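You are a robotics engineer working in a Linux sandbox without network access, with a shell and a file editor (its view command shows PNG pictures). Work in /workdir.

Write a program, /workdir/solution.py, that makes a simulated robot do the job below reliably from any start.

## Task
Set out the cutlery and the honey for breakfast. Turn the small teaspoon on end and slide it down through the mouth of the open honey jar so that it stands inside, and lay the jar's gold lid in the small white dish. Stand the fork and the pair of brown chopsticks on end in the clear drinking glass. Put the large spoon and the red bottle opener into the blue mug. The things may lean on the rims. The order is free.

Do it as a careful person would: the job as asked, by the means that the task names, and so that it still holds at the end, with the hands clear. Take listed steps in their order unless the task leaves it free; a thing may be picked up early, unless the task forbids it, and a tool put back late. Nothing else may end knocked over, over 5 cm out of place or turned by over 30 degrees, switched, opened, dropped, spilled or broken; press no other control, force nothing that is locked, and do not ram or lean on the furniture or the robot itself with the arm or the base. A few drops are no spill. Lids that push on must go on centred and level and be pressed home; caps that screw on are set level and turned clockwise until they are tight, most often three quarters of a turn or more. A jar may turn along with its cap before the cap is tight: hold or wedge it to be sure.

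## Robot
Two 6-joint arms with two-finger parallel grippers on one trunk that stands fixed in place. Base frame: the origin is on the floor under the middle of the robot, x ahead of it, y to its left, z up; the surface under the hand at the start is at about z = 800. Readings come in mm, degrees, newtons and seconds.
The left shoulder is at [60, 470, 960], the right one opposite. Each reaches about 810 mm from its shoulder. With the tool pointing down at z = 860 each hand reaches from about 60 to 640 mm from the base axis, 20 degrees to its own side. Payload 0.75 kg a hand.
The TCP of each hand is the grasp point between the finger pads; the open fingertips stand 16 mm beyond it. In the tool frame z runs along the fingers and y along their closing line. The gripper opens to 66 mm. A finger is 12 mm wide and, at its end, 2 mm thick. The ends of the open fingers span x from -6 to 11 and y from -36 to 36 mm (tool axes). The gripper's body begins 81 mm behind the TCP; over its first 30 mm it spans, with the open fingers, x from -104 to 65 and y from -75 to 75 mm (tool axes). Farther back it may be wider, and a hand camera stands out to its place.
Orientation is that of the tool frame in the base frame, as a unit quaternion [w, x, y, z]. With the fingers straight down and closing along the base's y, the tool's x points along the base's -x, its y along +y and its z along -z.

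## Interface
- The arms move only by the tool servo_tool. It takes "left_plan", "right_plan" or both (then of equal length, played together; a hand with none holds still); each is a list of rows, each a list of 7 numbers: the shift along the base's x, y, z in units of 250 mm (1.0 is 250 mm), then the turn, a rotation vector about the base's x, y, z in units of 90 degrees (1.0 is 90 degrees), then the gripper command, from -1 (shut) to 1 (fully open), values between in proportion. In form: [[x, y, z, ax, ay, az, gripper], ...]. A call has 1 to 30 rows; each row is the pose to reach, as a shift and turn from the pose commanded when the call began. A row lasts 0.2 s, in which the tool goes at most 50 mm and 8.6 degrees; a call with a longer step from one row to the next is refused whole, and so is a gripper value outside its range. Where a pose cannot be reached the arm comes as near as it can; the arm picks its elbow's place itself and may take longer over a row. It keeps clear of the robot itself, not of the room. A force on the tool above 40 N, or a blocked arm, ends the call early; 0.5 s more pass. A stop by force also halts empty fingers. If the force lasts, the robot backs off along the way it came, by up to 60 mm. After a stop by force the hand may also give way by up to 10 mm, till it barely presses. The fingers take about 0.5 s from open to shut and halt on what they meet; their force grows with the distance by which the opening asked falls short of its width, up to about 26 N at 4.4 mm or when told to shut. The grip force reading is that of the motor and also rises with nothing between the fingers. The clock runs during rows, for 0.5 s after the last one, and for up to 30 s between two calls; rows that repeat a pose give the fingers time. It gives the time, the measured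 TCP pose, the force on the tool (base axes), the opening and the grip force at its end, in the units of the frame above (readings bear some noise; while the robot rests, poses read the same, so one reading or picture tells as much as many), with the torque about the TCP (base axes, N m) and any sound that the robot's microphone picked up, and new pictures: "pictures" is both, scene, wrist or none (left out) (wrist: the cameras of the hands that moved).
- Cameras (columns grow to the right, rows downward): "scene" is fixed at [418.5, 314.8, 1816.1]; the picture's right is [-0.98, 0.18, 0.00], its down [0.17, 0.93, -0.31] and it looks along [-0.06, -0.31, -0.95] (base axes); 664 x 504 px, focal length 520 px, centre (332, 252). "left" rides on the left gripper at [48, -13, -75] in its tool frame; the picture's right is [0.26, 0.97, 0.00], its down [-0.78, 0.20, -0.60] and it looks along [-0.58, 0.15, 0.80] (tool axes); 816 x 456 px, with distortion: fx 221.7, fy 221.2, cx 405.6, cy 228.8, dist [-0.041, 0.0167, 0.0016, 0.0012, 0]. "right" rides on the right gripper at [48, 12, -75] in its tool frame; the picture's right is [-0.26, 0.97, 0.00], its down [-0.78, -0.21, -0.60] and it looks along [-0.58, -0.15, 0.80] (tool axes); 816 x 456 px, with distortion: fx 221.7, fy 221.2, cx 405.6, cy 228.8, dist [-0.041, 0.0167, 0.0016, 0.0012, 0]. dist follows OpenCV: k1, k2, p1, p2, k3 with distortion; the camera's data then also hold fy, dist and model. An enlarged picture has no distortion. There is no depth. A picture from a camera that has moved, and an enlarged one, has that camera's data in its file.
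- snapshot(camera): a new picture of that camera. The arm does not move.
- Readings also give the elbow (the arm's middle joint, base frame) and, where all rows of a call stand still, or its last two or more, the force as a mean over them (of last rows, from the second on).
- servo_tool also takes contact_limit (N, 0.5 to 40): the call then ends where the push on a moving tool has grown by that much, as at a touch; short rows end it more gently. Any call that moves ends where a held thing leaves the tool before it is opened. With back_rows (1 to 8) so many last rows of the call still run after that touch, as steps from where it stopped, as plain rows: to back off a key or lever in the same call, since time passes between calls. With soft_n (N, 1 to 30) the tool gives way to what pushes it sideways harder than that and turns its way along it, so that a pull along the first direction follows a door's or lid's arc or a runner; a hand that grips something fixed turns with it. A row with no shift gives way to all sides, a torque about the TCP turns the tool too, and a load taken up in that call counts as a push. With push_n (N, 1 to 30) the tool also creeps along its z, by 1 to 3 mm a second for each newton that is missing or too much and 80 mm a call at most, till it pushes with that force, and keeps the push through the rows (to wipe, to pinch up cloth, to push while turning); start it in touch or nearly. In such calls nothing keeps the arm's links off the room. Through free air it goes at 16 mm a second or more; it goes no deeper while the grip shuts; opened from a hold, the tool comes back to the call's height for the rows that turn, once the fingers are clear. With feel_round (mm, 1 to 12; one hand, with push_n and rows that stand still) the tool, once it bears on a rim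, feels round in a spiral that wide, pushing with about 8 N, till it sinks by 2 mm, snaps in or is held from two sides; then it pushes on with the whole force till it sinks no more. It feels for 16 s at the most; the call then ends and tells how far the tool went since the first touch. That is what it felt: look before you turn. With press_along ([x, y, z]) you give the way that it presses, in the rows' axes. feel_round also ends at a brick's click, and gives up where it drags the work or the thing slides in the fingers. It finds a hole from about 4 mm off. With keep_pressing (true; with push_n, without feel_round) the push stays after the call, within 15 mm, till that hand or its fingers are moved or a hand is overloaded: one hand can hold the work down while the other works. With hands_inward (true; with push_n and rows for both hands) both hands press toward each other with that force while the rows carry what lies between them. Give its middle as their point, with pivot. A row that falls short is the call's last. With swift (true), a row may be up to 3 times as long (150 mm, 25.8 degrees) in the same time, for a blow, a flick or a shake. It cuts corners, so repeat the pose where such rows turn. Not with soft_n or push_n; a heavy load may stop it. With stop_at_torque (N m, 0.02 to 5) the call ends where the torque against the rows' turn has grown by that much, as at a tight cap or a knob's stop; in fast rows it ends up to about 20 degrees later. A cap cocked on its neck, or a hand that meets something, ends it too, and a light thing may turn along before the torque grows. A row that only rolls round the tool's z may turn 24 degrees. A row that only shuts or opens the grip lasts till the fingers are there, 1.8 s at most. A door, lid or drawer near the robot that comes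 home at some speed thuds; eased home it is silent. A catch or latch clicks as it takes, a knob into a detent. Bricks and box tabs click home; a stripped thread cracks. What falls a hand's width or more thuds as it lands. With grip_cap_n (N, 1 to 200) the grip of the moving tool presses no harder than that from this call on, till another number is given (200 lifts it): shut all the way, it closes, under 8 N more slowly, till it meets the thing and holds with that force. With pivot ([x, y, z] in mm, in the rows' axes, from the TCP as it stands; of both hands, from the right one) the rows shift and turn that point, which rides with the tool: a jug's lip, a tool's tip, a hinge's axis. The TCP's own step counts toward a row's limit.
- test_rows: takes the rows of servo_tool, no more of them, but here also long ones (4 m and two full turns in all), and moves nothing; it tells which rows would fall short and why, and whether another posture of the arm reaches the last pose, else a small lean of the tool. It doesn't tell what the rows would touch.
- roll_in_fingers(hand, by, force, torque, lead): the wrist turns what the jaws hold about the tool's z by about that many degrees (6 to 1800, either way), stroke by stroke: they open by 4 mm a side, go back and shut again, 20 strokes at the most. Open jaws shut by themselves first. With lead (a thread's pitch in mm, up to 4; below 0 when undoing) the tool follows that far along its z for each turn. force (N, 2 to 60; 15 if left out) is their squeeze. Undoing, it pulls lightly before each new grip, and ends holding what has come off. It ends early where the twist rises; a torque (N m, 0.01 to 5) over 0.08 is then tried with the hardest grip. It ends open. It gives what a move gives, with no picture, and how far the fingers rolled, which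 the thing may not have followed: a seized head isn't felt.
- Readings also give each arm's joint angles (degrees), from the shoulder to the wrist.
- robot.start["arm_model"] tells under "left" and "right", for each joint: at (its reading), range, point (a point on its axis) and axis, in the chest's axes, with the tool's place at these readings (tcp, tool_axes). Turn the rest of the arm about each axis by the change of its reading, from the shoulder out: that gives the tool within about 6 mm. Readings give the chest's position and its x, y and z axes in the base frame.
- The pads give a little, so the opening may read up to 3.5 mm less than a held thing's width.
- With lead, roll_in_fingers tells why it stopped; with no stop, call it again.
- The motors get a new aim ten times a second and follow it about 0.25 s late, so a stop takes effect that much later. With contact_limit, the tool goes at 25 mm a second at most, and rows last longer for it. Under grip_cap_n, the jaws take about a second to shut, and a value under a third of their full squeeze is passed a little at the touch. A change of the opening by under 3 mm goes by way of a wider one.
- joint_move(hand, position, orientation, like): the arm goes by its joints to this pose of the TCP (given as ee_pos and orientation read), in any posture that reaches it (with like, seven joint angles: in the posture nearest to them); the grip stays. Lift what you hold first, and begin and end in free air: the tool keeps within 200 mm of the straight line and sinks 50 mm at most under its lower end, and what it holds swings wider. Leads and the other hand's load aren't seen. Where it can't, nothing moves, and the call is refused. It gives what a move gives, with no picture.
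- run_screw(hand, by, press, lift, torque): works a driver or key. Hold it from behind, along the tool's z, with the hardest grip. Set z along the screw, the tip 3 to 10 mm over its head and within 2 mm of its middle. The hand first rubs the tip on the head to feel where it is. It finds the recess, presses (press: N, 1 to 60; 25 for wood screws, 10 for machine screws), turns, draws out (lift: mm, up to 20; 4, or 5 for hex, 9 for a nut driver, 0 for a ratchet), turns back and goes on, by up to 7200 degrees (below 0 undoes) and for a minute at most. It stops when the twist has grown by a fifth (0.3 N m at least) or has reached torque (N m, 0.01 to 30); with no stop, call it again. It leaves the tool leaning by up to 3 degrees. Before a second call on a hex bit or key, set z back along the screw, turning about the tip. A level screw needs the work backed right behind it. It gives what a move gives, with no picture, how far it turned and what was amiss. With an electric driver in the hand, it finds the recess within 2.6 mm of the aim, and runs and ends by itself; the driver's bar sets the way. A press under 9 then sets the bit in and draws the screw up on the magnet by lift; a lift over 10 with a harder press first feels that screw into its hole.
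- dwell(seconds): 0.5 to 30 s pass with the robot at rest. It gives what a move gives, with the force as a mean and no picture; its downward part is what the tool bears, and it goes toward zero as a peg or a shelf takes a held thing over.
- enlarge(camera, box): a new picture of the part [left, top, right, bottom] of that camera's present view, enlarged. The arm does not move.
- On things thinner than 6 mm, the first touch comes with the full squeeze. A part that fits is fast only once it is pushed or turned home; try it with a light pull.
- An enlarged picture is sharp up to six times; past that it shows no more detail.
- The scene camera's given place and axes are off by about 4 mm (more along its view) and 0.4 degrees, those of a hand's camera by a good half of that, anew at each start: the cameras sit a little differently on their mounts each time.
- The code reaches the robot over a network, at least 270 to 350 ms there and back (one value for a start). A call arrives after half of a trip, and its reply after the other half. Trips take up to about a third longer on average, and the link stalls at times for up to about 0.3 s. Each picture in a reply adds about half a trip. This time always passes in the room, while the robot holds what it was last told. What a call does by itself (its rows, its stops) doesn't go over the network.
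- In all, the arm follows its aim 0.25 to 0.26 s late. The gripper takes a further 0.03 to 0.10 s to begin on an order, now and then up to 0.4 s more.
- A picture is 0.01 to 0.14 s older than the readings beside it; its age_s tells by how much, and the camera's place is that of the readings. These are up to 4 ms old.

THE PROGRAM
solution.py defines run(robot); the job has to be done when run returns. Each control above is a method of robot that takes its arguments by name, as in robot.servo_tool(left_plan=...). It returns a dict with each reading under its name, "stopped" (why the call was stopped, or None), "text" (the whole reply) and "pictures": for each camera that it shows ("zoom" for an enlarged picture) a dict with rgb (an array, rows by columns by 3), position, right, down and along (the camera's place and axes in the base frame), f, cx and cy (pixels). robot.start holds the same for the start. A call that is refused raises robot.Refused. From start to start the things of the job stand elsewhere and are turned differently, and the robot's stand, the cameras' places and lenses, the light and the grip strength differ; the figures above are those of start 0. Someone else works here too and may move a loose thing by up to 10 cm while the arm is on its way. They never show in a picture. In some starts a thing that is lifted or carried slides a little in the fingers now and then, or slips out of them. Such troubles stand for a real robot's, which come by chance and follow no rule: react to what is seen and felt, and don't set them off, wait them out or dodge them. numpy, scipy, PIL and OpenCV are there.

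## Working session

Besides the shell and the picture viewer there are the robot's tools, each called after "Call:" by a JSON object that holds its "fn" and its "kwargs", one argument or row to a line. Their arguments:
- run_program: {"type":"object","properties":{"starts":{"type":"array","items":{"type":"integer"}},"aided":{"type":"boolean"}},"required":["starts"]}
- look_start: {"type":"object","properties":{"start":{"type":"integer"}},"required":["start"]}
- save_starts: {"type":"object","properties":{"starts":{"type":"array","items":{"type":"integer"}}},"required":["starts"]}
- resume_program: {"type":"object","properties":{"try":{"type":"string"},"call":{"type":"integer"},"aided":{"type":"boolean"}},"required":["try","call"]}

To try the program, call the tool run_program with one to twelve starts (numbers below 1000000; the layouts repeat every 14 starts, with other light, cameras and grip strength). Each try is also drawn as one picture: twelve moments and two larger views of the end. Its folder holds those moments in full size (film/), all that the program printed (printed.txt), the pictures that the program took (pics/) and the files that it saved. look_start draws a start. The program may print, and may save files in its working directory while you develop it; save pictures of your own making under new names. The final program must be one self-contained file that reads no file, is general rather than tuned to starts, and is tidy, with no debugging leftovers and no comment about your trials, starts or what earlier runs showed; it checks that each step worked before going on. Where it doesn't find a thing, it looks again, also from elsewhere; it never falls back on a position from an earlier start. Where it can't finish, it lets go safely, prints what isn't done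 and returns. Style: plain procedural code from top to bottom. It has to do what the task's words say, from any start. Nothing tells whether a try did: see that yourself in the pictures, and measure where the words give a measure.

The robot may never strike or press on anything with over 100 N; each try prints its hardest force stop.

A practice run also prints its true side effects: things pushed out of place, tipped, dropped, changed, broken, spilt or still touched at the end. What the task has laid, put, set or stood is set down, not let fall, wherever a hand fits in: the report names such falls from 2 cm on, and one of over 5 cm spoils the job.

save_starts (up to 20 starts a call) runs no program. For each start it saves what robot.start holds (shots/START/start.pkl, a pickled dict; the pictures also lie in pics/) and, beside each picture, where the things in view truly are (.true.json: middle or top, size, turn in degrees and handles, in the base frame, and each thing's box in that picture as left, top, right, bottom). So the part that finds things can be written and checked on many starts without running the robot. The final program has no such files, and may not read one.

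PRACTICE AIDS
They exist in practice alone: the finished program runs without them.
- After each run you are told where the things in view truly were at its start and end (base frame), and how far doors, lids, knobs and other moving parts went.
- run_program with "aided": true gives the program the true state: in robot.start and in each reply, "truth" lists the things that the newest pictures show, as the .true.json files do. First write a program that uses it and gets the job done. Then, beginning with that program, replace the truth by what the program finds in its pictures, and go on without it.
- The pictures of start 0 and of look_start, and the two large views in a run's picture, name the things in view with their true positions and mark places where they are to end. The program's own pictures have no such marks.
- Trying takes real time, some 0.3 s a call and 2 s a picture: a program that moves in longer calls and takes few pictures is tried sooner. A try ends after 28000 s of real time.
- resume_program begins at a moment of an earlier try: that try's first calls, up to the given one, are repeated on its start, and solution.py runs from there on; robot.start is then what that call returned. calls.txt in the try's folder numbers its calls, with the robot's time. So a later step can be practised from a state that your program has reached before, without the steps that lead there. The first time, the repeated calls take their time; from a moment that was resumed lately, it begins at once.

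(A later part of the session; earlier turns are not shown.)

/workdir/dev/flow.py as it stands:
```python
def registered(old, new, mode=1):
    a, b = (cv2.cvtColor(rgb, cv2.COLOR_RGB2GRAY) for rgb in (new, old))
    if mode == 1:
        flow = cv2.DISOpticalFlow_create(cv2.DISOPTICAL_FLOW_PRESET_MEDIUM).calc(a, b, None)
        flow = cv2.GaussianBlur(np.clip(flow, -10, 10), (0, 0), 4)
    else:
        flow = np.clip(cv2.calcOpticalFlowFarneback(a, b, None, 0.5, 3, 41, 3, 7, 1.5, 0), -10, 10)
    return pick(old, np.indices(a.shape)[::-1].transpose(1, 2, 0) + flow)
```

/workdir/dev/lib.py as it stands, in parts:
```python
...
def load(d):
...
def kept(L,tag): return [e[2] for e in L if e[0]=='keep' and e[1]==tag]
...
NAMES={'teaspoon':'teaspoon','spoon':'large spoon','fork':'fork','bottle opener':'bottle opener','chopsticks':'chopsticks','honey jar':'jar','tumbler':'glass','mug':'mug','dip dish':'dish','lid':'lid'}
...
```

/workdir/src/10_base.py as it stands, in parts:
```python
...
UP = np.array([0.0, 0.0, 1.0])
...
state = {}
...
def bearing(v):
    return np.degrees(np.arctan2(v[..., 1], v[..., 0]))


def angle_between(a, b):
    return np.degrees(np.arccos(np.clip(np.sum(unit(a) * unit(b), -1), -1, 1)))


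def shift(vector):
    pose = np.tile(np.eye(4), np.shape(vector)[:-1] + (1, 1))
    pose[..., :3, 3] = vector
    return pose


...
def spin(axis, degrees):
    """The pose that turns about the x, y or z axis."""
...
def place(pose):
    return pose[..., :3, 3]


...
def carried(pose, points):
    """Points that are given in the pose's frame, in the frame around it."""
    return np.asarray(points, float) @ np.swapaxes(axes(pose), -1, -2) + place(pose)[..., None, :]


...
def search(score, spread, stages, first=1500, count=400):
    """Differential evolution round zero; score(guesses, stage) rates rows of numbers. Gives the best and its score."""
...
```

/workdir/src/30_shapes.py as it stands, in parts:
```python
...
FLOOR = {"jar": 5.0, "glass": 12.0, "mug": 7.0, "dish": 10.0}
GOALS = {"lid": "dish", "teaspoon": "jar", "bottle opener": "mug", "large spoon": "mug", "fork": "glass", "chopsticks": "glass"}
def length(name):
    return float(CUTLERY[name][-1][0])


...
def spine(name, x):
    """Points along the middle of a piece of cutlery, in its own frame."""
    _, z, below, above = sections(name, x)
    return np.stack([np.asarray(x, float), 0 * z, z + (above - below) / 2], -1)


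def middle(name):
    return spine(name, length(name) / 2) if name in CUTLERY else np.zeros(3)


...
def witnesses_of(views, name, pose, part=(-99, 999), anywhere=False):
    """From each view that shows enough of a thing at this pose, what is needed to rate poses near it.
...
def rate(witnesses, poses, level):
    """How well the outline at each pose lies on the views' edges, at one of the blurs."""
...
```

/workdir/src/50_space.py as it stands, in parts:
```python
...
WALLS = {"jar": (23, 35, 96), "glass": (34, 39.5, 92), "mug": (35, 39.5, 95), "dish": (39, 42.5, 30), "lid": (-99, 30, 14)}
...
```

```bash
cd /workdir && cat dev/t89.py; cat dev/t88.py; cat dev/t63.py; cat dev/build.py; ls; ls tries 2>/dev/null | tail -30
```

```text
exec(open('/workdir/dev/lib.py').read()); exec(open('/workdir/dev/flow.py').read())
ims=[]
for d in sys.argv[2:]:
    L=load(d); state['errors']=kept(L,'errors')[-1]; KV=kept(L,'in vessel'); del L
    for name,end,views,things,pose,truth in KV:
        if name!=sys.argv[1] or 'before' not in views[0]: continue
        views=[dict(v,before=registered(v['before'],v['rgb'],2)) if 'before' in v else v for v in views]
        state['things']=things; t=[t for t in truth if NAMES.get(t['name'])==name and 'centre' in t][0]
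        p,a=standing(name,end,views); print(d,'%.2f'%a,carried(p,[middle(name)])[0]-t['centre'],t['tilt'])
        ims+=[draw(v,[(name,p,(0,255,0))],size=(400,280),margin=70,diff='before' in v) for v in views]
save('ih',sheet(ims,3))
exec(open('/workdir/dev/lib.py').read()); exec(open('/workdir/dev/flow.py').read())
def note(*a,**k): pass
S={}; V={}; VAR=(0,1,2)
def mod(views,m): return [dict(v,before=registered(v['before'],v['rgb'],m)) if m and 'before' in v else v for v in views]
for d in sys.argv[1:]:
    L=load(d); state['errors']=kept(L,'errors')[-1]; prev=None; K=kept(L,'in hand'); KV=kept(L,'in vessel'); del L
    for name,views,tool,old,pose,things,truth in K:
        if name in('lid',) or not any('before' in v for v in views): continue
        state['things']=things; hand=views[0]['camera']; hand_pose=lambda h: tool; opening=lambda h: 0
        if prev is None or min(np.abs(p-old).max() for p in prev)>1e-3: ih={v:old for v in VAR}
        prev=inv(tool)@pose,old
        t=[t for t in truth if NAMES.get(t['name'])==name and 'centre' in t][0]; m=[t for t in truth if NAMES.get(t['name'])==GOALS[name] and ('top' in t or name in('fork','chopsticks','teaspoon'))][0]
        c=np.array(t['centre']); up=(tool@old)[2,0]>0
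        if name=='chopsticks': dn=(heading(t['yaw'])*np.cos(np.radians(t['tilt']))*(-1 if up else 1)); dn[2]=0
        else: h=np.array(t['handles'][0]); dn=unit(h-c)*(1 if (h[2]<c[2]) else -1)
        foot=(c+dn*length(name)/2)[:2]-(m.get('top') or m['centre'])[:2]
        row=[]
        for v in VAR:
            x=np.linspace(0,length(name),200); x=x[norm(carried(ih[v],spine(name,x))-PINCH,axis=1).argmin()]
            new=seen_in_hand(name,{'hand':hand,'in hand':ih[v],'x':x},mod(views,v))
            if new is not None: ih[v]=new
            p=tool@ih[v]
            row.append(np.r_[carried(p,[spine(name,0. if up else length(name))])[0,:2]-place(things[GOALS[name]])[:2]-foot,carried(p,[middle(name)])[0,2]-c[2],new is None])
        S.setdefault(name,[]).append((d,np.array(row)))
    for name,end,views,things,pose,truth in KV:
        if name=='lid' or 'before' not in views[0]: continue
        state['things']=things; t=[t for t in truth if NAMES.get(t['name'])==name and 'centre' in t][0]; row=[]
        for v in VAR:
            p,a=standing(name,end,mod(views,v)); row.append((a,norm(carried(p,[middle(name)])[0]-t['centre'])))
        V.setdefault(name,[]).append(row)
pickle.dump(S,open('/tmp/ih_%s.pk'%sys.argv[1],'wb')); pickle.dump(V,open('/tmp/iv_%s.pk'%sys.argv[1],'wb'))
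import pickle,glob,numpy as np
np.set_printoptions(precision=1,suppress=True,linewidth=200)
S={}
for f in glob.glob('/tmp/ih_*.pk'):
    for k,v in pickle.load(open(f,'rb')).items(): S.setdefault(k,[]).extend(v)
for n,s in S.items():
    A=np.array([r for d,r in s]); e=np.linalg.norm(A[...,:2],axis=-1)
    print(n,len(A),'median',np.median(e,0),'mean',e.mean(0),'max',e.max(0),'z>7',(abs(A[...,2])>7).sum(0),'none',A[...,3].sum(0))
    for (d,r),x in zip(s,e):
        if x.max()>(8 if n=='teaspoon' else 16) and np.ptp(x)>5 or r[:,3].any(): print('    ',d,x,r[:,2],r[:,3])
"""build.py final | dev [main-file] : put solution.py together from src/"""
import sys, glob
mode = sys.argv[1]
parts = sorted(glob.glob('/workdir/src/*.py'))
if len(sys.argv) > 2:
    parts = [p for p in parts if not p.endswith('90_main.py')] + [sys.argv[2]]
text = '\n\n\n'.join(open(p).read().strip('\n') for p in parts) + '\n'
if mode == 'final':
    text = ''.join(l for l in text.splitlines(True) if not l.rstrip().endswith('# DEV'))
else:
    import os
    text += open('/workdir/dev/wrap.py').read() + 'SABOTAGE, SALT = %s, %s\n' % (os.environ.get('SAB', 0), os.environ.get('SALT', 0))
open('/workdir/solution.py', 'w').write(text)
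__pycache__
dev
log.pkl
notes.txt
old
pics
runs
shots
solution.py
src
start0
```

```bash
cd /workdir && cat src/30_shapes.py; ls runs | tail -24; cat dev/wrap.py; cat dev/lib.py
```

```text
# ---------------------------------------------------------------- the things' shapes

# A piece of cutlery lies along its own x, from the handle's end, with z up from the counter. Each row is a
# section: x, half width, height of its edges, and how far it bulges below and above them.
CUTLERY = {
    "teaspoon": [(0, 1.5, 1.5, 1, 1), (1.5, 3.5, 1.5, 1, 1), (5, 4.8, 1.8, 1, 1), (20, 4.7, 3.5, 1, 1), (45, 3.9, 7, 1, 1),
                 (75, 2.9, 11.5, 1, 1), (88, 2.4, 12.5, 1, 1), (94, 3.3, 12, 2, 0), (98, 8.3, 11.5, 4.5, 0),
                 (105, 12.3, 11, 8, 0), (110, 14, 10.5, 9.5, 0), (116, 14.5, 10, 10, 0), (123, 13.6, 10, 9, 0),
                 (130, 11, 9.5, 7, 0), (135, 8, 9.5, 4.5, 0), (140, 3, 9.5, 1, 0)],
    "large spoon": [(0, 2, 1.5, 1, 1), (2, 4.6, 1.5, 1, 1), (7, 6.4, 1.8, 1, 1), (20, 6.4, 3.3, 1, 1), (60, 5.3, 8.8, 1, 1),
                    (100, 3.9, 15, 1, 1), (119, 3.2, 16.5, 1, 1), (128, 4, 15.5, 2.5, 0), (134, 11, 15, 6, 0),
                    (140, 15.5, 14, 10, 0), (149, 19, 13.5, 12.5, 0), (157, 20, 13, 13, 0), (167, 19, 12.5, 11.5, 0),
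                    (177, 15.5, 12, 9, 0), (185, 10.5, 12, 6, 0), (190, 4, 12, 1, 0)],
    "fork": [(0, 1.5, 1.5, 1, 1), (2, 4.2, 1.5, 1, 1), (7, 5.8, 2, 1, 1), (40, 5.2, 5, 1, 1), (90, 3.2, 11, 1, 1),
             (108, 2.5, 12, 1, 1), (117, 3.3, 10.7, 1, 1), (125, 6.5, 8, 1, 1), (135, 10.5, 5, 1, 1), (146, 12.5, 2.5, 1, 1),
             (162, 12.3, 2, 1, 1), (178, 11.8, 8, 1, 1), (195.5, 11, 21, 1, 1)],
    "bottle opener": [(0, 6, 11, 6, 6), (8, 10.3, 11, 10.3, 10.3), (30, 11.8, 11, 11, 11.8), (57, 10.3, 11, 10.3, 10.3),
                      (89, 7.7, 11, 7.7, 7.7), (90, 5.5, 11, 5.5, 5.5), (98, 5.5, 11, 5.5, 5.5), (101, 11, 11, 1.5, 1.5),
                      (106, 18, 11, 1.5, 1.5), (112, 21, 11, 1.5, 1.5), (136, 20.8, 11, 1.5, 1.5),
                      (140.5, 16, 11, 1.5, 1.5), (142, 10, 11, 1.5, 1.5)],
    "chopsticks": [(0, 7.3, 4, 3.5, 3.5), (25.5, 7.3, 4, 3.5, 3.5), (26, 8.8, 4, 4, 4), (76, 8.8, 4, 4, 4),
                   (77, 6.8, 4, 3, 3), (230.5, 5, 4, 1.7, 1.7)],
}
TWO_FACED = ("teaspoon", "large spoon", "fork")
# Edges inside a piece's outline, each from one (x, y) to another: tines, the opener's hole, the paper band.
MARKS = {"fork": [(152, y, 192, y) for y in (-8.8, -4.8, -1.8, 1.8, 4.8, 8.8)],
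         "bottle opener": [(116, -14, 131, -14), (116, 14, 131, 14), (134, -11, 134, 11)],
         "chopsticks": [(26, -7, 26, 7), (76, -7, 76, 7)]}

# A round thing stands on its own origin. Each row is a circle: radius, height, and how far round it shows to
# either side of the viewer. FLANKS gives the outer wall, as radius and height at its foot and at its top.
ROUND = {"jar": [(26.5, 95, 180), (22.5, 95, 180), (31, 82, 80), (35, 65, 110), (35.5, 5, 80)],
         "glass": [(39.3, 92, 180), (37.5, 92, 180), (34.5, 4, 80), (26, 10, 180)],
         "mug": [(39.5, 95, 180), (35.5, 95, 180), (38, 2, 80)],
         "dish": [(42.5, 30, 180), (23.5, 10, 180)],
         "lid": [(28.7, 14, 180), (29.5, 1, 80)]}
FLANKS = {"jar": (35.5, 8, 35.5, 64), "glass": (34.5, 4, 39.5, 90), "mug": (39, 4, 39.5, 93)}
FLOOR = {"jar": 5.0, "glass": 12.0, "mug": 7.0, "dish": 10.0}
GOALS = {"lid": "dish", "teaspoon": "jar", "bottle opener": "mug", "large spoon": "mug", "fork": "glass", "chopsticks": "glass"}


def length(name):
    return float(CUTLERY[name][-1][0])


def sections(name, x):
    """Half width, height, lower and upper bulge of a piece of cutlery at these distances from its handle's end."""
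    rows = np.array(CUTLERY[name], float)
    return [np.interp(x, rows[:, 0], rows[:, k]) for k in (1, 2, 3, 4)]


def spine(name, x):
    """Points along the middle of a piece of cutlery, in its own frame."""
    _, z, below, above = sections(name, x)
    return np.stack([np.asarray(x, float), 0 * z, z + (above - below) / 2], -1)


def middle(name):
    return spine(name, length(name) / 2) if name in CUTLERY else np.zeros(3)


def skin(name):
    """Points on the surface of a piece of cutlery or of the lid, in its own frame."""
    if name == "lid":
        return np.vstack([29 * heading(np.arange(0, 360, 20)) + height * UP for height in (0, 14)])
    x, width, z, below, above = np.array(CUTLERY[name], float).T
    return np.vstack([np.c_[x, y, h] for y, h in ((width, z), (-width, z), (0 * x, z - below), (0 * x, z + above))])


def grounded(pose, points):
    """The pose, shifted up or down till the lowest of these points in its frame just touches the counter."""
    return raised(pose, TABLE - carried(pose, points)[..., 2].min(-1))


def lying(name, face_down):
    """The pose in which a thing lies on the bare counter along x, with its middle over the origin."""
    pitches = np.arange(-12, 12.1, 0.5) if face_down else [0]
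    poses = grounded(spin("y", pitches) @ spin("x", 180 * face_down) @ shift(-middle(name)), skin(name))
    return poses[carried(poses, skin(name))[..., 2].mean(-1).argmin()]


def strokes_along(points):
    return np.stack([points[1:], points[:-1]], 1)


def outline(name, eye):
    """Short strokes, as pairs of points in the thing's frame, along the edges that show from the point eye."""
    if name in ROUND:
        lines = [radius * heading(bearing(eye) + np.linspace(-arc, arc, arc // 7 + 2)) + height * UP
                 for radius, height, arc in ROUND[name]]
        if name in FLANKS and norm(eye[:2]) > 100:
            foot, low, top, high = FLANKS[name]
            edge = np.degrees(np.arccos(top / norm(eye[:2])))
            lines += [np.linspace(foot * out + low * UP, top * out + high * UP, 7)
                      for out in heading(bearing(eye) + np.array([edge, -edge]))]
        return np.vstack([strokes_along(line) for line in lines])
    rows = np.array(CUTLERY[name], float)
    rows = np.vstack([rows[0] * [1, 0, 1, 0, 0], rows, rows[-1] * [1, 0, 1, 0, 0]])
    way = np.r_[0, np.cumsum(norm(np.diff(rows[:, :2], axis=0) * [1, 1.5], axis=1))]
    x, width, z, below, above = (np.interp(np.linspace(0, way[-1], 42), way, column) for column in rows.T)
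    sight = unit(eye - spine(name, x))
    lines = []
    for side in (1, -1):
        ny, nz = side * sight[:, 2], -side * sight[:, 1]
        depth = np.where(nz > 0, above, below)
        reach = np.hypot(width * ny, depth * nz) + 1e-6
        lines.append(np.stack([x, width ** 2 * ny / reach, z + depth ** 2 * nz / reach], -1))
    for mark in MARKS.get(name, ()):
        points = np.linspace(mark[:2], mark[2:], 4)
        _, z, _, above = sections(name, points[:, 0])
        lines.append(np.c_[points, z + np.sign(eye[2]) * above])
    return np.vstack([strokes_along(line) for line in lines])


# ---------------------------------------------------------------- fitting shapes to pictures

BLURS = (4, 2, 1, 0.5)


def edge_field(image, noise=1.2):
    """The direction of the edges as a doubled angle; its length is near one on an edge that stands out."""
    image = cv2.GaussianBlur(image.astype(np.float32), (0, 0), 0.9)
    gx, gy = (cv2.Sobel(image, cv2.CV_32F, *order, scale=1 / 8) for order in ((1, 0), (0, 1)))
    xx, xy, yy = (gx * gx).mean(-1), (gx * gy).mean(-1), (gy * gy).mean(-1)
    around = cv2.GaussianBlur(np.sqrt(xx + yy), (0, 0), 8) ** 2
    return np.dstack([yy - xx, -2 * xy]) / (xx + yy + 2 * around + noise ** 2)[..., None]


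def arms_in(view):
    """Balls that fill the arms, other than the camera's own, as they stood when the picture was taken."""
    return np.vstack([arm_balls(hand, q + state["errors"][hand], gap)
                      for hand, (q, gap) in view["arms"].items() if hand != view["camera"]])


def hidden(points, eye, balls):
    """Which points the balls hide from the point eye."""
    sight = unit(eye - points)
    offset = balls[:, :3] - points[:, None]
    along = np.clip(np.sum(offset * sight[:, None], -1), 0, norm(eye - points, axis=1)[:, None])
    return np.any(norm(offset - along[..., None] * sight[:, None], axis=-1) < balls[:, 3], 1)


def witnesses_of(views, name, pose, part=(-99, 999), anywhere=False):
    """From each view that shows enough of a thing at this pose, what is needed to rate poses near it.

    Only the part between two values of the thing's x counts. With anywhere, the pose is only a rough guess: no
    stroke is taken to be hidden, and the edges of the arms are wiped out instead.
    """
    witnesses = []
    for view in views:
        eye, arms = camera_pose(view), arms_in(view)
        strokes = outline(name, 1e5 * UP if anywhere else place(inv(pose) @ eye))
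        strokes = strokes[(strokes[:, 0, 0] > part[0]) & (strokes[:, 0, 0] < part[1])]
        points = carried(pose, strokes.mean(1))
        if not anywhere:
            strokes = strokes[shows(view, points, eye) & ~hidden(points, place(eye), arms)]
        if len(strokes) < 12:
            continue
        field = edge_field(view["rgb"].astype(np.float32) - view.get("before", 0))
        if anywhere:
            arms = arms[shows(view, arms[:, :3], eye) | (carried(inv(eye), arms[:, :3])[:, 2] > 150)]
            radii = view["f"] * arms[:, 3] / norm(arms[:, :3] - place(eye), axis=1)
            for spot, radius in zip(project(view, arms[:, :3], eye), radii):
                cv2.circle(field, spot.astype(int).tolist(), int(radius), (0, 0), -1)
        witnesses.append({"view": view, "eye": eye, "strokes": strokes, "field": field, "level": None,
                          "pixel": view["f"] / norm(points.mean(0) - place(eye))})
    return witnesses


def rate(witnesses, poses, level):
    """How well the outline at each pose lies on the views' edges, at one of the blurs."""
    agreements, blur = [], BLURS[level]
    for seen in witnesses:
        if seen["level"] != level:
            seen.update(level=level, blurred=cv2.GaussianBlur(seen["field"], (0, 0), max(0.5, blur * seen["pixel"])) * max(1, blur))
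        ends = project(seen["view"], carried(poses, seen["strokes"].reshape(-1, 3)), seen["eye"])
        a, b = ends[:, 0::2], ends[:, 1::2]
        dx, dy = np.moveaxis(b - a, -1, 0)
        field = pick(seen["blurred"], (a + b) / 2)
        # A stroke that is seen nearly end on counts for little.
        least = 0.3 * seen["pixel"] * norm(seen["strokes"][:, 0] - seen["strokes"][:, 1], axis=1)
        size = np.maximum(dx * dx + dy * dy, least ** 2) + 0.1
        agreements.append((field[..., 0] * (dx * dx - dy * dy) + field[..., 1] * 2 * dx * dy) / size)
    return np.hstack(agreements).mean(-1)


def fit(name, views, pose, spread, frame=None):
    """The pose near the given one at which a thing fits the views best, and the mean agreement there.

    spread gives the likely shifts and turns in the axes of frame, or about the thing's middle in the base's axes.
    """
    frame = shift(carried(pose, [middle(name)])[0]) if frame is None else frame
    spread = np.array(spread, float)
    witnesses = witnesses_of(views, name, pose)
    if not witnesses:
        return pose, 0.0

    def score(guesses, level):
        return (rate(witnesses, frame @ nudge(guesses) @ inv(frame) @ pose, level)
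                - 0.004 * np.sum((guesses / (spread + 1e-6)) ** 2, -1))

    best = frame @ nudge(search(score, spread, (0, 0, 1, 1, 1, 2, 2, 2, 3, 3, 3, 3))[0]) @ inv(frame) @ pose
    return best, float(rate(witnesses, best[None], 3)[0])
014_start40
014_start41
014_start42
014_start43
014_start44
014_start45
015_start46
015_start47
015_start48
015_start49
015_start50
015_start51
015_start52
015_start53
016_start54
016_start55
016_start56
016_start57
016_start58
016_start59
016_start60
016_start61
016_start62
016_start63


import pickle as _pickle, time as _time, traceback as _tb, weakref as _weak, resource as _res
np.set_printoptions(precision=1, suppress=True, linewidth=200)
_T0 = _time.time()
_SPENT, _TRUTH, _SEEN, _N = {}, {}, {}, [0, 0]
_run = run
_NOTES = open('notes.txt', 'w')
_FILE = open('log.pkl', 'wb')
def note(*a, level=0):
    print('[%d t=%.0f w=%.0f]' % (_N[0], state.get('reply', {}).get('t', 0), _time.time() - _T0), ' ' * 4 * level, *[x for x in a if not isinstance(x, str) or x], flush=True, file=_NOTES)
NAMES={'teaspoon':'teaspoon','spoon':'large spoon','fork':'fork','bottle opener':'bottle opener','chopsticks':'chopsticks','honey jar':'jar','tumbler':'glass','mug':'mug','dip dish':'dish','lid':'lid'}
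def last_truth():
    return list(_TRUTH.values())
def versus(name, pose, above=0):
    for t in last_truth():
        if NAMES.get(t['name']) == name and 'centre' in t:
            c = {'lid': [0, 0, 7], 'dish': [0, 0, 15], 'jar': [0, 0, 48], 'glass': [0, 0, 46], 'mug': [18.5, 0, 47]}.get(name) or [length(name) / 2, 0, {'teaspoon': 7, 'large spoon': 9, 'fork': 11, 'bottle opener': 11.5, 'chopsticks': 4.3}[name]]
            d = carried(pose, [c])[0] - t['centre']
            return '%s%s' % (name[:4] if above else 'err', d) if norm(d) > above else ''
    return ''
def _pack(o):
    if isinstance(o, dict): return {k: _pack(v) for k, v in o.items() if k not in ('field', 'fields')}
    if isinstance(o, (list, tuple)): return type(o)(_pack(v) for v in o)
    if isinstance(o, np.ndarray) and o.size > 100000 and o.dtype == np.uint8:
        ref, k = _SEEN.get(id(o), (lambda: None, 0))
        if ref() is not o:
            k = _N[1] = _N[1] + 1; _SEEN[id(o)] = _weak.ref(o), k
            _pickle.dump(('image', k, o), _FILE)
        return '@image %d' % k
    return o
def _log(*e):
    e = _pack(e); _pickle.dump(e, _FILE); _FILE.flush()
    if e[0] != 'keep' and not isinstance(e[2], str):
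        for t in e[2].get('truth') or []:
            if t['name'] in NAMES: _TRUTH[t['name'], 'top' in t] = t
def keep(tag, obj):
    _log('keep', tag, obj)
class _Rec:
    def __init__(s, r):
        s._r = r; s.start = r.start; s.Refused = r.Refused
        _log('start', {}, r.start)
    def __getattr__(s, n):
        f = getattr(s._r, n)
        def g(**k):
            t0 = _time.time(); _N[0] += 1
            try:
                r = f(**k)
            except s.Refused as e:
                _log(n, k, str(e)); note('REFUSED', n, e); raise
            key = n[:5]; _SPENT[key] = _SPENT.get(key, np.zeros(2)) + [1, _time.time() - t0]
            _log(n, k, r)
            if r.get('stopped'): note('stopped', n, r['stopped'][:110])
            return r
        return g
def run(robot):
    try:
        _run(_Rec(robot))
    except Exception:
        print(_tb.format_exc()); note(_tb.format_exc())
    note('spent', *['%s %d/%ds' % (k, *v) for k, v in _SPENT.items()], 'cpu %.0f' % _time.process_time(), 'MB %d' % (_res.getrusage(0).ru_maxrss / 1000))
import sys as _sys
_travel, _DROPS, _RNG = travel, {}, []
def travel(robot, hand, goal, gap=None, held=None):
    if not _RNG: _RNG.append(np.random.default_rng(int(robot.start['pictures']['scene']['rgb'].sum()) + SALT))
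    rng = _RNG[0]
    if held and _sys._getframe(1).f_code.co_name == 'put_in' and _DROPS.get(held[0], 0) < 2 and rng.random() < SABOTAGE / (1 + _DROPS.get(held[0], 0)):
        path = route(hand, goal, max(opening(hand), gap or 0), held)
        if path is None: return False
        _DROPS[held[0]] = _DROPS.get(held[0], 0) + 1
        k = int(rng.integers(20, 114))
        if follow(robot, hand, path[1:k], None, 0.8, rest=0):
            note('PRACTICE DROP', held[0], k, carried(hand_pose(hand) @ held[1], [middle(held[0])])[0])
            follow(robot, hand, path[k:k + 2], min(66, opening(hand) + 9), rest=3)
            set_fingers(robot, hand, 0)
        return False
    return _travel(robot, hand, goal, gap, held)
import sys,pickle,time,glob
for f in sorted(glob.glob('/workdir/src/*.py')): exec(compile(open(f).read(),f,'exec'))
np.set_printoptions(precision=1,suppress=True,linewidth=200)
def note(*a,**k): print(*a)
def versus(*a): return ''
def last_truth(): return []
def keep(*a): pass
def load(d):
    f=open(f'/workdir/runs/{d}/log.pkl','rb'); out=[]; ims={}
    def un(o):
        if isinstance(o,dict): return {k:un(v) for k,v in o.items()}
        if isinstance(o,(list,tuple)): return type(o)(un(v) for v in o)
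        return ims[int(o[7:])] if isinstance(o,str) and o.startswith('@image ') else o
    while True:
        try: e=pickle.load(f)
        except Exception: return out
        if isinstance(e,list): return e
        if e[0]=='image': ims[e[1]]=e[2]
        else: out.append(un(e))
def kept(L,tag): return [e[2] for e in L if e[0]=='keep' and e[1]==tag]
def save(name,im): cv2.imwrite(f'/workdir/pics/{name}.png',np.clip(im,0,255).astype(np.uint8)[...,::-1] if im.ndim==3 else np.clip(im,0,255).astype(np.uint8))
def sheet(ims,cols):
    h=max(i.shape[0] for i in ims); w=max(i.shape[1] for i in ims)
    out=np.zeros((h*((len(ims)+cols-1)//cols),w*cols,3),np.float32)
    for k,i in enumerate(ims):
        if i.ndim==2: i=i[...,None]
        out[k//cols*h:k//cols*h+i.shape[0],k%cols*w:k%cols*w+i.shape[1]]=i
    return out
def bright(im,g=0.7): return np.ascontiguousarray(255*(np.clip(im,0,255)/255.)**g,dtype=np.float32)
def views_in(L):
    """all pictures of a log as (call index, view); sets state['reply'] along the way"""
    out=[]; n=0; state['reply']=L[0][2]
    for e in L[1:]:
        if e[0]=='keep': continue
        n+=1
        if isinstance(e[2],str): continue
        if e[0] in('snapshot','enlarge'):
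            cam=e[1]['camera']; out.append((n,view_of(list(e[2]['pictures'].values())[0],cam)))
        elif 'left_ee_pos' in e[2]: state['reply']=e[2]
    return out
def zero(): state['errors']={k:np.zeros(6) for k in EXPECTED_ERRORS}
NAMES={'teaspoon':'teaspoon','spoon':'large spoon','fork':'fork','bottle opener':'bottle opener','chopsticks':'chopsticks','honey jar':'jar','tumbler':'glass','mug':'mug','dip dish':'dish','lid':'lid'}
def true_poses(truth):
    out={}
    for t in truth:
        n=NAMES.get(t['name'])
        if n in CUTLERY and 'centre' in t: out[n]=shift(np.r_[t['centre'][:2],TABLE])@spin('z',t['yaw'])@shift([-length(n)/2,0,0])
        elif n and 'top' in t: out[n]=shift(np.r_[t['top'][:2],TABLE])@spin('z',t['yaw'])
        elif n=='mug' and 'centre' in t: out[n]=shift(np.r_[t['centre'][:2],TABLE])@spin('z',t['yaw'])@shift([-18.5,0,0])
        elif n and n!='mug' and 'centre' in t: out[n]=shift(np.r_[t['centre'][:2],TABLE])
    return out
def draw(view,items,crop=True,size=None,g=0.7,diff=False,margin=25):
    im=bright(view['rgb'],g) if not diff else np.ascontiguousarray(np.clip(128+1.5*(view['rgb'].astype(np.float32)-view['before']),0,255))
    U=[]
    for name,pose,col in items:
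        st=outline(name,place(inv(pose)@camera_pose(view))); U.append((project(view,carried(pose,st.mean(1))),col))
    A=np.vstack([u for u,c in U]); lo=np.zeros(2,int); h,w=im.shape[:2]
    if crop:
        lo=np.clip(A.min(0)-margin,0,[w-8,h-8]).astype(int); hi=np.clip(A.max(0)+margin,lo+8,[w,h]).astype(int); im=im[lo[1]:hi[1],lo[0]:hi[0]]
    k=1 if size is None else min(size[0]/im.shape[1],size[1]/im.shape[0])
    im=cv2.resize(im,None,fx=k,fy=k,interpolation=cv2.INTER_LINEAR if k>1 else cv2.INTER_AREA)
    for u,col in U:
        for p in (u-lo+0.5)*k-0.5: cv2.circle(im,(int(round(p[0])),int(round(p[1]))),1,col,-1)
    return im
def label(im,t): cv2.putText(im,t,(3,13),0,0.45,(255,255,0),1); return im
def moves(L):
    """when things' true places changed"""
    last={}; n=0; out=[]
    for e in L:
        if e[0]=='keep' or isinstance(e[2],str): continue
        n+=1; r=e[2]
        if 'left_ee_pos' in r: R=r
        for t in r.get('truth') or []:
            if t['name'] in NAMES and 'centre' in t:
                c=np.array(t['centre']); k=t['name']
                if k in last and norm(c-last[k][0])>8 and abs(c[2]-last[k][0][2])<4:
                    out.append((k,'call',last[k][2],n-1,'by',c-last[k][0],t['yaw']-last[k][1],'hand dist',[round(norm(np.array(R[h+'_ee_pos'])-last[k][0])) for h in HANDS],'before',last[k][3]))
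                last[k]=(c,t['yaw'],n-1,[round(norm(np.array(R[h+'_ee_pos'])-c)) for h in HANDS])
    return out
def slides(L,step=2.5):
    """true centre of held things in the tool's frame, where it changed"""
    errs=kept(L,'errors')[-1]; n=0; last={}; out=[]
    for e in L[1:]:
        if e[0]=='keep': continue
        n+=1
        if isinstance(e[2],str): continue
        r=e[2]
        if 'left_ee_pos' in r: state['reply']=R=r
        state['errors']=errs
        for h in HANDS:
            if not (1<R[h+'_opening']<60 and R[h+'_finger_force']>20): last.pop(h,0); continue
            for t in r.get('truth') or []:
                if NAMES.get(t['name']) in GOALS and 'centre' in t and t['foot_top_z'][0]>803:
                    c=carried(inv(hand_pose(h)),[t['centre']])[0]
                    if norm(c)<75 and abs(c[1])<16:
                        if h not in last or last[h][0]!=t['name'] or norm(c-last[h][1])>step: out.append((n,t['name'],c,t['tilt'],R[h+'_opening'],h not in last)); last[h]=(t['name'],c)
    return out
def parked(L):
    state['reply']=dict([e[2] for e in L if e[0]=='servo_tool'][0])
    for h in HANDS:
        P=parking(h); x,y,z,w=Rotation.from_matrix(axes(P)).as_quat(); state['reply'][h+'_ee_pos']=place(P); state['reply'][h+'_orientation']=[w,x,y,z]
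def brief(h): return h and {k:(round(float(v),1) if not isinstance(v,str) else v) for k,v in h.items() if k not in('tool','lifted','in hand')}
state["tries"]=dict.fromkeys(GOALS,0)
```

```bash
cd /workdir && cat > dev/t90.py <<'EOF'
"""cache the in-vessel records of runs"""
exec(open('/workdir/dev/lib.py').read()); exec(open('/workdir/dev/flow.py').read())
for d in sys.argv[1:]:
    L=load(d); errs=kept(L,'errors')[-1]; KV=kept(L,'in vessel'); del L
    out=[]
    for name,end,views,things,pose,truth in KV:
        if name=='lid' or 'before' not in views[0]: continue
        views=[dict(v,before=registered(v['before'],v['rgb'],2)) if 'before' in v else v for v in views]
        out.append((d,errs,name,end,views,things,pose,truth))
    pickle.dump(out,open('/tmp/kv_%s.pk'%d,'wb'))
EOF
cat dev/flow.py; OMP_NUM_THREADS=1 python3 dev/t90.py $(ls runs | grep -E '^01[56]_'); ls -la /tmp/kv_* | head -30; df -h /tmp /workdir | cat
```

```text
def registered(old, new, mode=1):
    a, b = (cv2.cvtColor(rgb, cv2.COLOR_RGB2GRAY) for rgb in (new, old))
    if mode == 1:
        flow = cv2.DISOpticalFlow_create(cv2.DISOPTICAL_FLOW_PRESET_MEDIUM).calc(a, b, None)
        flow = cv2.GaussianBlur(np.clip(flow, -10, 10), (0, 0), 4)
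    else:
        flow = np.clip(cv2.calcOpticalFlowFarneback(a, b, None, 0.5, 3, 41, 3, 7, 1.5, 0), -10, 10)
    return pick(old, np.indices(a.shape)[::-1].transpose(1, 2, 0) + flow)
-rw-r--r-- 1 agent agent 26739229 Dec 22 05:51 /tmp/kv_015_start46.pk
-rw-r--r-- 1 agent agent 26739229 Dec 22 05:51 /tmp/kv_015_start47.pk
-rw-r--r-- 1 agent agent 26739226 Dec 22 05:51 /tmp/kv_015_start48.pk
-rw-r--r-- 1 agent agent 26739229 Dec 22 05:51 /tmp/kv_015_start49.pk
-rw-r--r-- 1 agent agent 26739229 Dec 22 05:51 /tmp/kv_015_start50.pk
-rw-r--r-- 1 agent agent 26739229 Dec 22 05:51 /tmp/kv_015_start51.pk
-rw-r--r-- 1 agent agent 26739229 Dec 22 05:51 /tmp/kv_015_start52.pk
-rw-r--r-- 1 agent agent 26739226 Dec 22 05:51 /tmp/kv_015_start53.pk
-rw-r--r-- 1 agent agent 26739229 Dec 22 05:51 /tmp/kv_016_start54.pk
-rw-r--r-- 1 agent agent 26739226 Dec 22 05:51 /tmp/kv_016_start55.pk
-rw-r--r-- 1 agent agent 26739229 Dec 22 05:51 /tmp/kv_016_start56.pk
-rw-r--r-- 1 agent agent 26739229 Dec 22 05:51 /tmp/kv_016_start57.pk
-rw-r--r-- 1 agent agent 26739229 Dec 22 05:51 /tmp/kv_016_start58.pk
-rw-r--r-- 1 agent agent 26739229 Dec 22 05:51 /tmp/kv_016_start59.pk
-rw-r--r-- 1 agent agent 26739229 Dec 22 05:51 /tmp/kv_016_start60.pk
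-rw-r--r-- 1 agent agent 26739229 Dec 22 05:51 /tmp/kv_016_start61.pk
-rw-r--r-- 1 agent agent 26739253 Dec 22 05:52 /tmp/kv_016_start62.pk
-rw-r--r-- 1 agent agent 26739229 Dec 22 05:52 /tmp/kv_016_start63.pk
Filesystem      Size  Used Avail Use% Mounted on
/dev/vda        252G   16G   66G  20% /
/dev/vda        252G   16G   66G  20% /
```

```bash
cd /workdir && cat > dev/t91.py <<'EOF'
"""evaluate variants of standing on cached records"""
exec(open('/workdir/dev/lib.py').read())
def standing2(name, end, views, SP, stages, first, count, prior=0.004):
    vessel = GOALS[name]
    centre, (inner, _, height) = place(state["things"][vessel]), WALLS[vessel]
    foot, shaft = spine(name, np.array([length(name), length(name) - 95] if end == 1 else [0, 95]))
    along_x = spin("y", np.degrees(np.arctan2(*(shaft - foot)[[2, 0]]))) @ shift(-foot)
    spread = np.array(SP,float)
    def poses(numbers):
        azimuth, roll, out, aside, lift, slack = numbers.T
        low = np.stack([np.clip(out - 14, -inner, 10), np.clip(aside, -25, 25), FLOOR[vessel] + np.abs(lift)], -1)
        way = np.stack([inner - 2 - np.abs(slack), 0 * slack, height + 0 * slack], -1) - low
        return (shift(centre) @ spin("z", azimuth) @ shift(low) @ spin("z", bearing(way))
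                @ spin("y", angle_between(way, UP) - 90) @ spin("x", roll) @ along_x)
    def score(guesses, level):
        return rate(witnesses, poses(guesses), level) - prior * np.sum((guesses / spread)[:, 2:] ** 2, -1)
    sunk = -1 if vessel == "glass" else 60
    witnesses = witnesses_of(views, name, poses(0 * spread), (-1, length(name) - sunk) if end == 1 else (sunk, 999), anywhere=True)
    best, agreement = search(score, spread, stages, first, count)
    return poses(best), agreement
ST=(0,0,0,0,1,1,1,1,2,2,2,2)
VAR=[([180,180,12,8,6,5],ST,8000,1000),([180,180,12,10,6,12],ST,8000,1000),([180,180,12,10,6,12],ST+(2,2,2,2),30000,2000)]
names=sys.argv[1].split(',')
for f in sorted(glob.glob('/tmp/kv_*.pk')):
    for d,errs,name,end,views,things,pose,truth in pickle.load(open(f,'rb')):
        if name not in names: continue
        state['errors']=errs; state['things']=things
        t=[t for t in truth if NAMES.get(t['name'])==name and 'centre' in t][0]; row=[]
        for v in VAR:
            t0=time.time(); p,a=standing2(name,end,views,*v); row.append('%.2f %3.0f (%.1fs)'%(a,norm(carried(p,[middle(name)])[0]-t['centre']),time.time()-t0))
        m=place(things[GOALS[name]])
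        print(d,name,end,' | '.join(row),np.array(t['centre'])-m,t['tilt'],flush=True)
EOF
OMP_NUM_THREADS=1 python3 dev/t91.py "large spoon" > /tmp/a.txt & OMP_NUM_THREADS=1 python3 dev/t91.py "fork,chopsticks" > /tmp/b.txt; wait; cat /tmp/a.txt /tmp/b.txt
```

```text
015_start46 large spoon -1 0.21  10 (1.0s) | 0.21  15 (1.0s) | 0.22  11 (2.6s) [ 28.3 -16.3  81. ] 47
015_start47 large spoon -1 0.19   5 (1.0s) | 0.19   4 (1.0s) | 0.20   5 (2.5s) [21.9 13.5 82. ] 49
015_start48 large spoon 1 0.22  11 (0.9s) | 0.24   9 (0.9s) | 0.25  10 (2.2s) [-16.5  19.7  84. ] 59
015_start49 large spoon -1 0.19   6 (1.0s) | 0.19   7 (1.0s) | 0.20   7 (2.6s) [15.8 24.8 81. ] 48
015_start50 large spoon -1 0.11  21 (1.0s) | 0.15  10 (1.0s) | 0.16  10 (2.5s) [ 9.8 12.1 94. ] 62
015_start51 large spoon -1 0.23   9 (0.9s) | 0.23  10 (1.0s) | 0.23  10 (2.5s) [32.  10.8 82. ] 49
015_start52 large spoon -1 0.22   7 (1.0s) | 0.20   7 (1.0s) | 0.24   7 (2.6s) [ 16.2 -21.1  81. ] 47
015_start53 large spoon 1 0.16  33 (0.9s) | 0.18  16 (0.8s) | 0.18  16 (2.2s) [ 1.7 -1.4 97. ] 74
016_start54 large spoon -1 0.11  22 (0.9s) | 0.14   9 (0.9s) | 0.15  10 (2.4s) [-9.8 16.5 90. ] 60
016_start55 large spoon 1 0.20  14 (0.8s) | 0.25   4 (0.8s) | 0.26   6 (2.1s) [13.4 -5.3 98. ] 76
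016_start56 large spoon -1 0.20  22 (0.9s) | 0.20  23 (0.9s) | 0.20  24 (2.4s) [35.1 -2.7 82. ] 49
016_start57 large spoon -1 0.19  11 (0.9s) | 0.19  11 (0.9s) | 0.18  10 (2.4s) [ 30.8 -12.1  81. ] 47
016_start58 large spoon -1 0.19  10 (0.9s) | 0.19  10 (0.9s) | 0.20  10 (2.4s) [32.8 -9.9 82. ] 48
016_start59 large spoon -1 0.22   8 (0.9s) | 0.22   9 (0.9s) | 0.22   8 (2.4s) [33.6  0.7 82. ] 48
016_start60 large spoon -1 0.25  40 (0.9s) | 0.24  39 (1.0s) | 0.26  40 (2.4s) [ 28.  -15.5  81. ] 47
016_start61 large spoon -1 0.22   7 (0.9s) | 0.22   7 (0.9s) | 0.22   7 (2.4s) [24.6  5.6 83. ] 49
016_start62 large spoon -1 0.17  11 (1.0s) | 0.18  11 (0.9s) | 0.18  11 (3.0s) [ 1.4 23.7 82. ] 49
016_start63 large spoon -1 0.12  34 (0.9s) | 0.15   5 (0.9s) | 0.15   5 (2.4s) [ 4.3  6.  93. ] 62
015_start46 fork 1 0.23   5 (1.5s) | 0.23   4 (1.5s) | 0.23   5 (4.1s) [30.5 -3.7 90. ] 58
015_start46 chopsticks 1 0.17   4 (1.3s) | 0.17   6 (1.3s) | 0.19   7 (3.7s) [ 10.9 -41.7 103. ] 51
015_start47 fork 1 0.27   8 (1.5s) | 0.27   7 (1.4s) | 0.27   7 (4.0s) [ -6.1 -33.5  90. ] 58
015_start47 chopsticks 1 0.21   7 (1.3s) | 0.21   7 (1.3s) | 0.21   6 (3.6s) [ 33.2  17.2 108. ] 48
015_start48 fork 1 0.24  11 (1.4s) | 0.24  10 (1.4s) | 0.25  10 (3.9s) [-15.8 -37.9  91. ] 59
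015_start48 chopsticks 1 0.19  12 (1.3s) | 0.21  10 (1.3s) | 0.22  10 (3.4s) [ 32.3  -3.2 103. ] 51
015_start49 fork 1 0.24   1 (1.4s) | 0.25   1 (1.4s) | 0.25   1 (4.0s) [25.7 13.5 90. ] 58
015_start49 chopsticks 1 0.15   9 (1.3s) | 0.16  13 (1.3s) | 0.16  10 (3.5s) [ -0.3 -49.3 111. ] 43
015_start50 fork 1 0.23   2 (1.4s) | 0.22   2 (1.4s) | 0.23   2 (3.8s) [29.4  0.1 90. ] 58
015_start50 chopsticks 1 0.20   3 (1.3s) | 0.19   5 (1.2s) | 0.21   3 (3.5s) [-19.6 -41.6 109. ] 46
015_start51 fork 1 0.23   3 (1.4s) | 0.23   3 (1.4s) | 0.24   3 (3.9s) [31.1 -6.8 90. ] 58
015_start51 chopsticks 1 0.21   1 (1.5s) | 0.21   5 (1.5s) | 0.21   3 (3.5s) [ 42.3   7.5 105. ] 51
015_start52 fork 1 0.17   6 (1.4s) | 0.17   4 (1.4s) | 0.18   5 (3.9s) [  2.5 -27.8  91. ] 59
015_start52 chopsticks 1 0.27   5 (1.2s) | 0.25   7 (1.3s) | 0.26   6 (3.7s) [ 21.7 -30.4 104. ] 51
015_start53 fork 1 0.22   4 (1.4s) | 0.20   4 (1.4s) | 0.22   4 (3.9s) [ -4.9 -31.8  90. ] 58
015_start53 chopsticks 1 0.19   3 (1.3s) | 0.20   3 (1.3s) | 0.20   4 (3.5s) [ 50.8   2.8 110. ] 44
016_start54 fork 1 0.24  11 (1.4s) | 0.24  12 (1.5s) | 0.25  11 (3.9s) [ -7.9 -30.4  90. ] 58
016_start54 chopsticks 1 0.22  11 (1.3s) | 0.22  11 (1.3s) | 0.22  11 (3.6s) [-31. -35. 103.] 51
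016_start55 fork 1 0.22   2 (1.7s) | 0.22   3 (1.5s) | 0.22   2 (4.0s) [28.7  1.7 90. ] 58
016_start55 chopsticks 1 0.22   2 (1.3s) | 0.23   2 (1.3s) | 0.23   2 (3.7s) [ 36.8  15.4 105. ] 52
016_start56 fork 1 0.21   6 (1.5s) | 0.21   6 (1.7s) | 0.21   6 (4.3s) [33.4  5.1 90. ] 58
016_start56 chopsticks 1 0.23   3 (1.4s) | 0.25   3 (1.3s) | 0.25   4 (3.6s) [ 42.   -4.5 108. ] 55
016_start57 fork 1 0.22   4 (1.4s) | 0.22   5 (1.4s) | 0.22   4 (4.0s) [32.  -3.3 90. ] 58
016_start57 chopsticks 1 0.22   2 (1.3s) | 0.23   3 (1.4s) | 0.26   3 (3.6s) [ 42.6  11.  108. ] 56
016_start58 fork 1 0.23   7 (1.4s) | 0.22   7 (1.4s) | 0.23   7 (4.1s) [33.9  7.2 90. ] 58
016_start58 chopsticks 1 0.24   5 (1.3s) | 0.26   5 (1.3s) | 0.26   5 (3.9s) [ 44.4  -2.  109. ] 71
016_start59 fork 1 0.22   3 (1.5s) | 0.22   3 (1.5s) | 0.22   3 (4.1s) [ 10.7 -26.2  90. ] 58
016_start59 chopsticks 1 0.23   4 (1.4s) | 0.23   4 (1.4s) | 0.23   3 (3.7s) [ -3.9 -38.7 104. ] 50
016_start60 fork 1 0.25   6 (1.4s) | 0.24   7 (1.4s) | 0.25   6 (4.0s) [ 30.1 -12.9  90. ] 58
016_start60 chopsticks 1 0.19   6 (1.3s) | 0.21   5 (1.3s) | 0.22   6 (4.8s) [ 37.4 -27.1 108. ] 56
016_start61 fork 1 0.21   3 (2.1s) | 0.21   4 (2.6s) | 0.22   4 (7.9s) [26.5  8.1 90. ] 58
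016_start61 chopsticks 1 0.25   5 (2.5s) | 0.24   6 (2.6s) | 0.26   4 (5.7s) [ 34.2   3.2 108. ] 53
016_start62 fork 1 0.22  11 (2.3s) | 0.23  10 (2.3s) | 0.23  11 (6.4s) [-18.6 -36.3  90. ] 58
016_start62 chopsticks 1 0.18  14 (1.8s) | 0.19  11 (1.7s) | 0.20  12 (4.6s) [ -7.9 -48.6 108. ] 59
016_start63 fork 1 0.23   2 (1.6s) | 0.24   2 (1.8s) | 0.24   2 (4.7s) [30.8  1.4 91. ] 59
016_start63 chopsticks 1 0.26   3 (1.4s) | 0.24   9 (1.4s) | 0.28   2 (3.9s) [ 38.   17.1 108. ] 56
```

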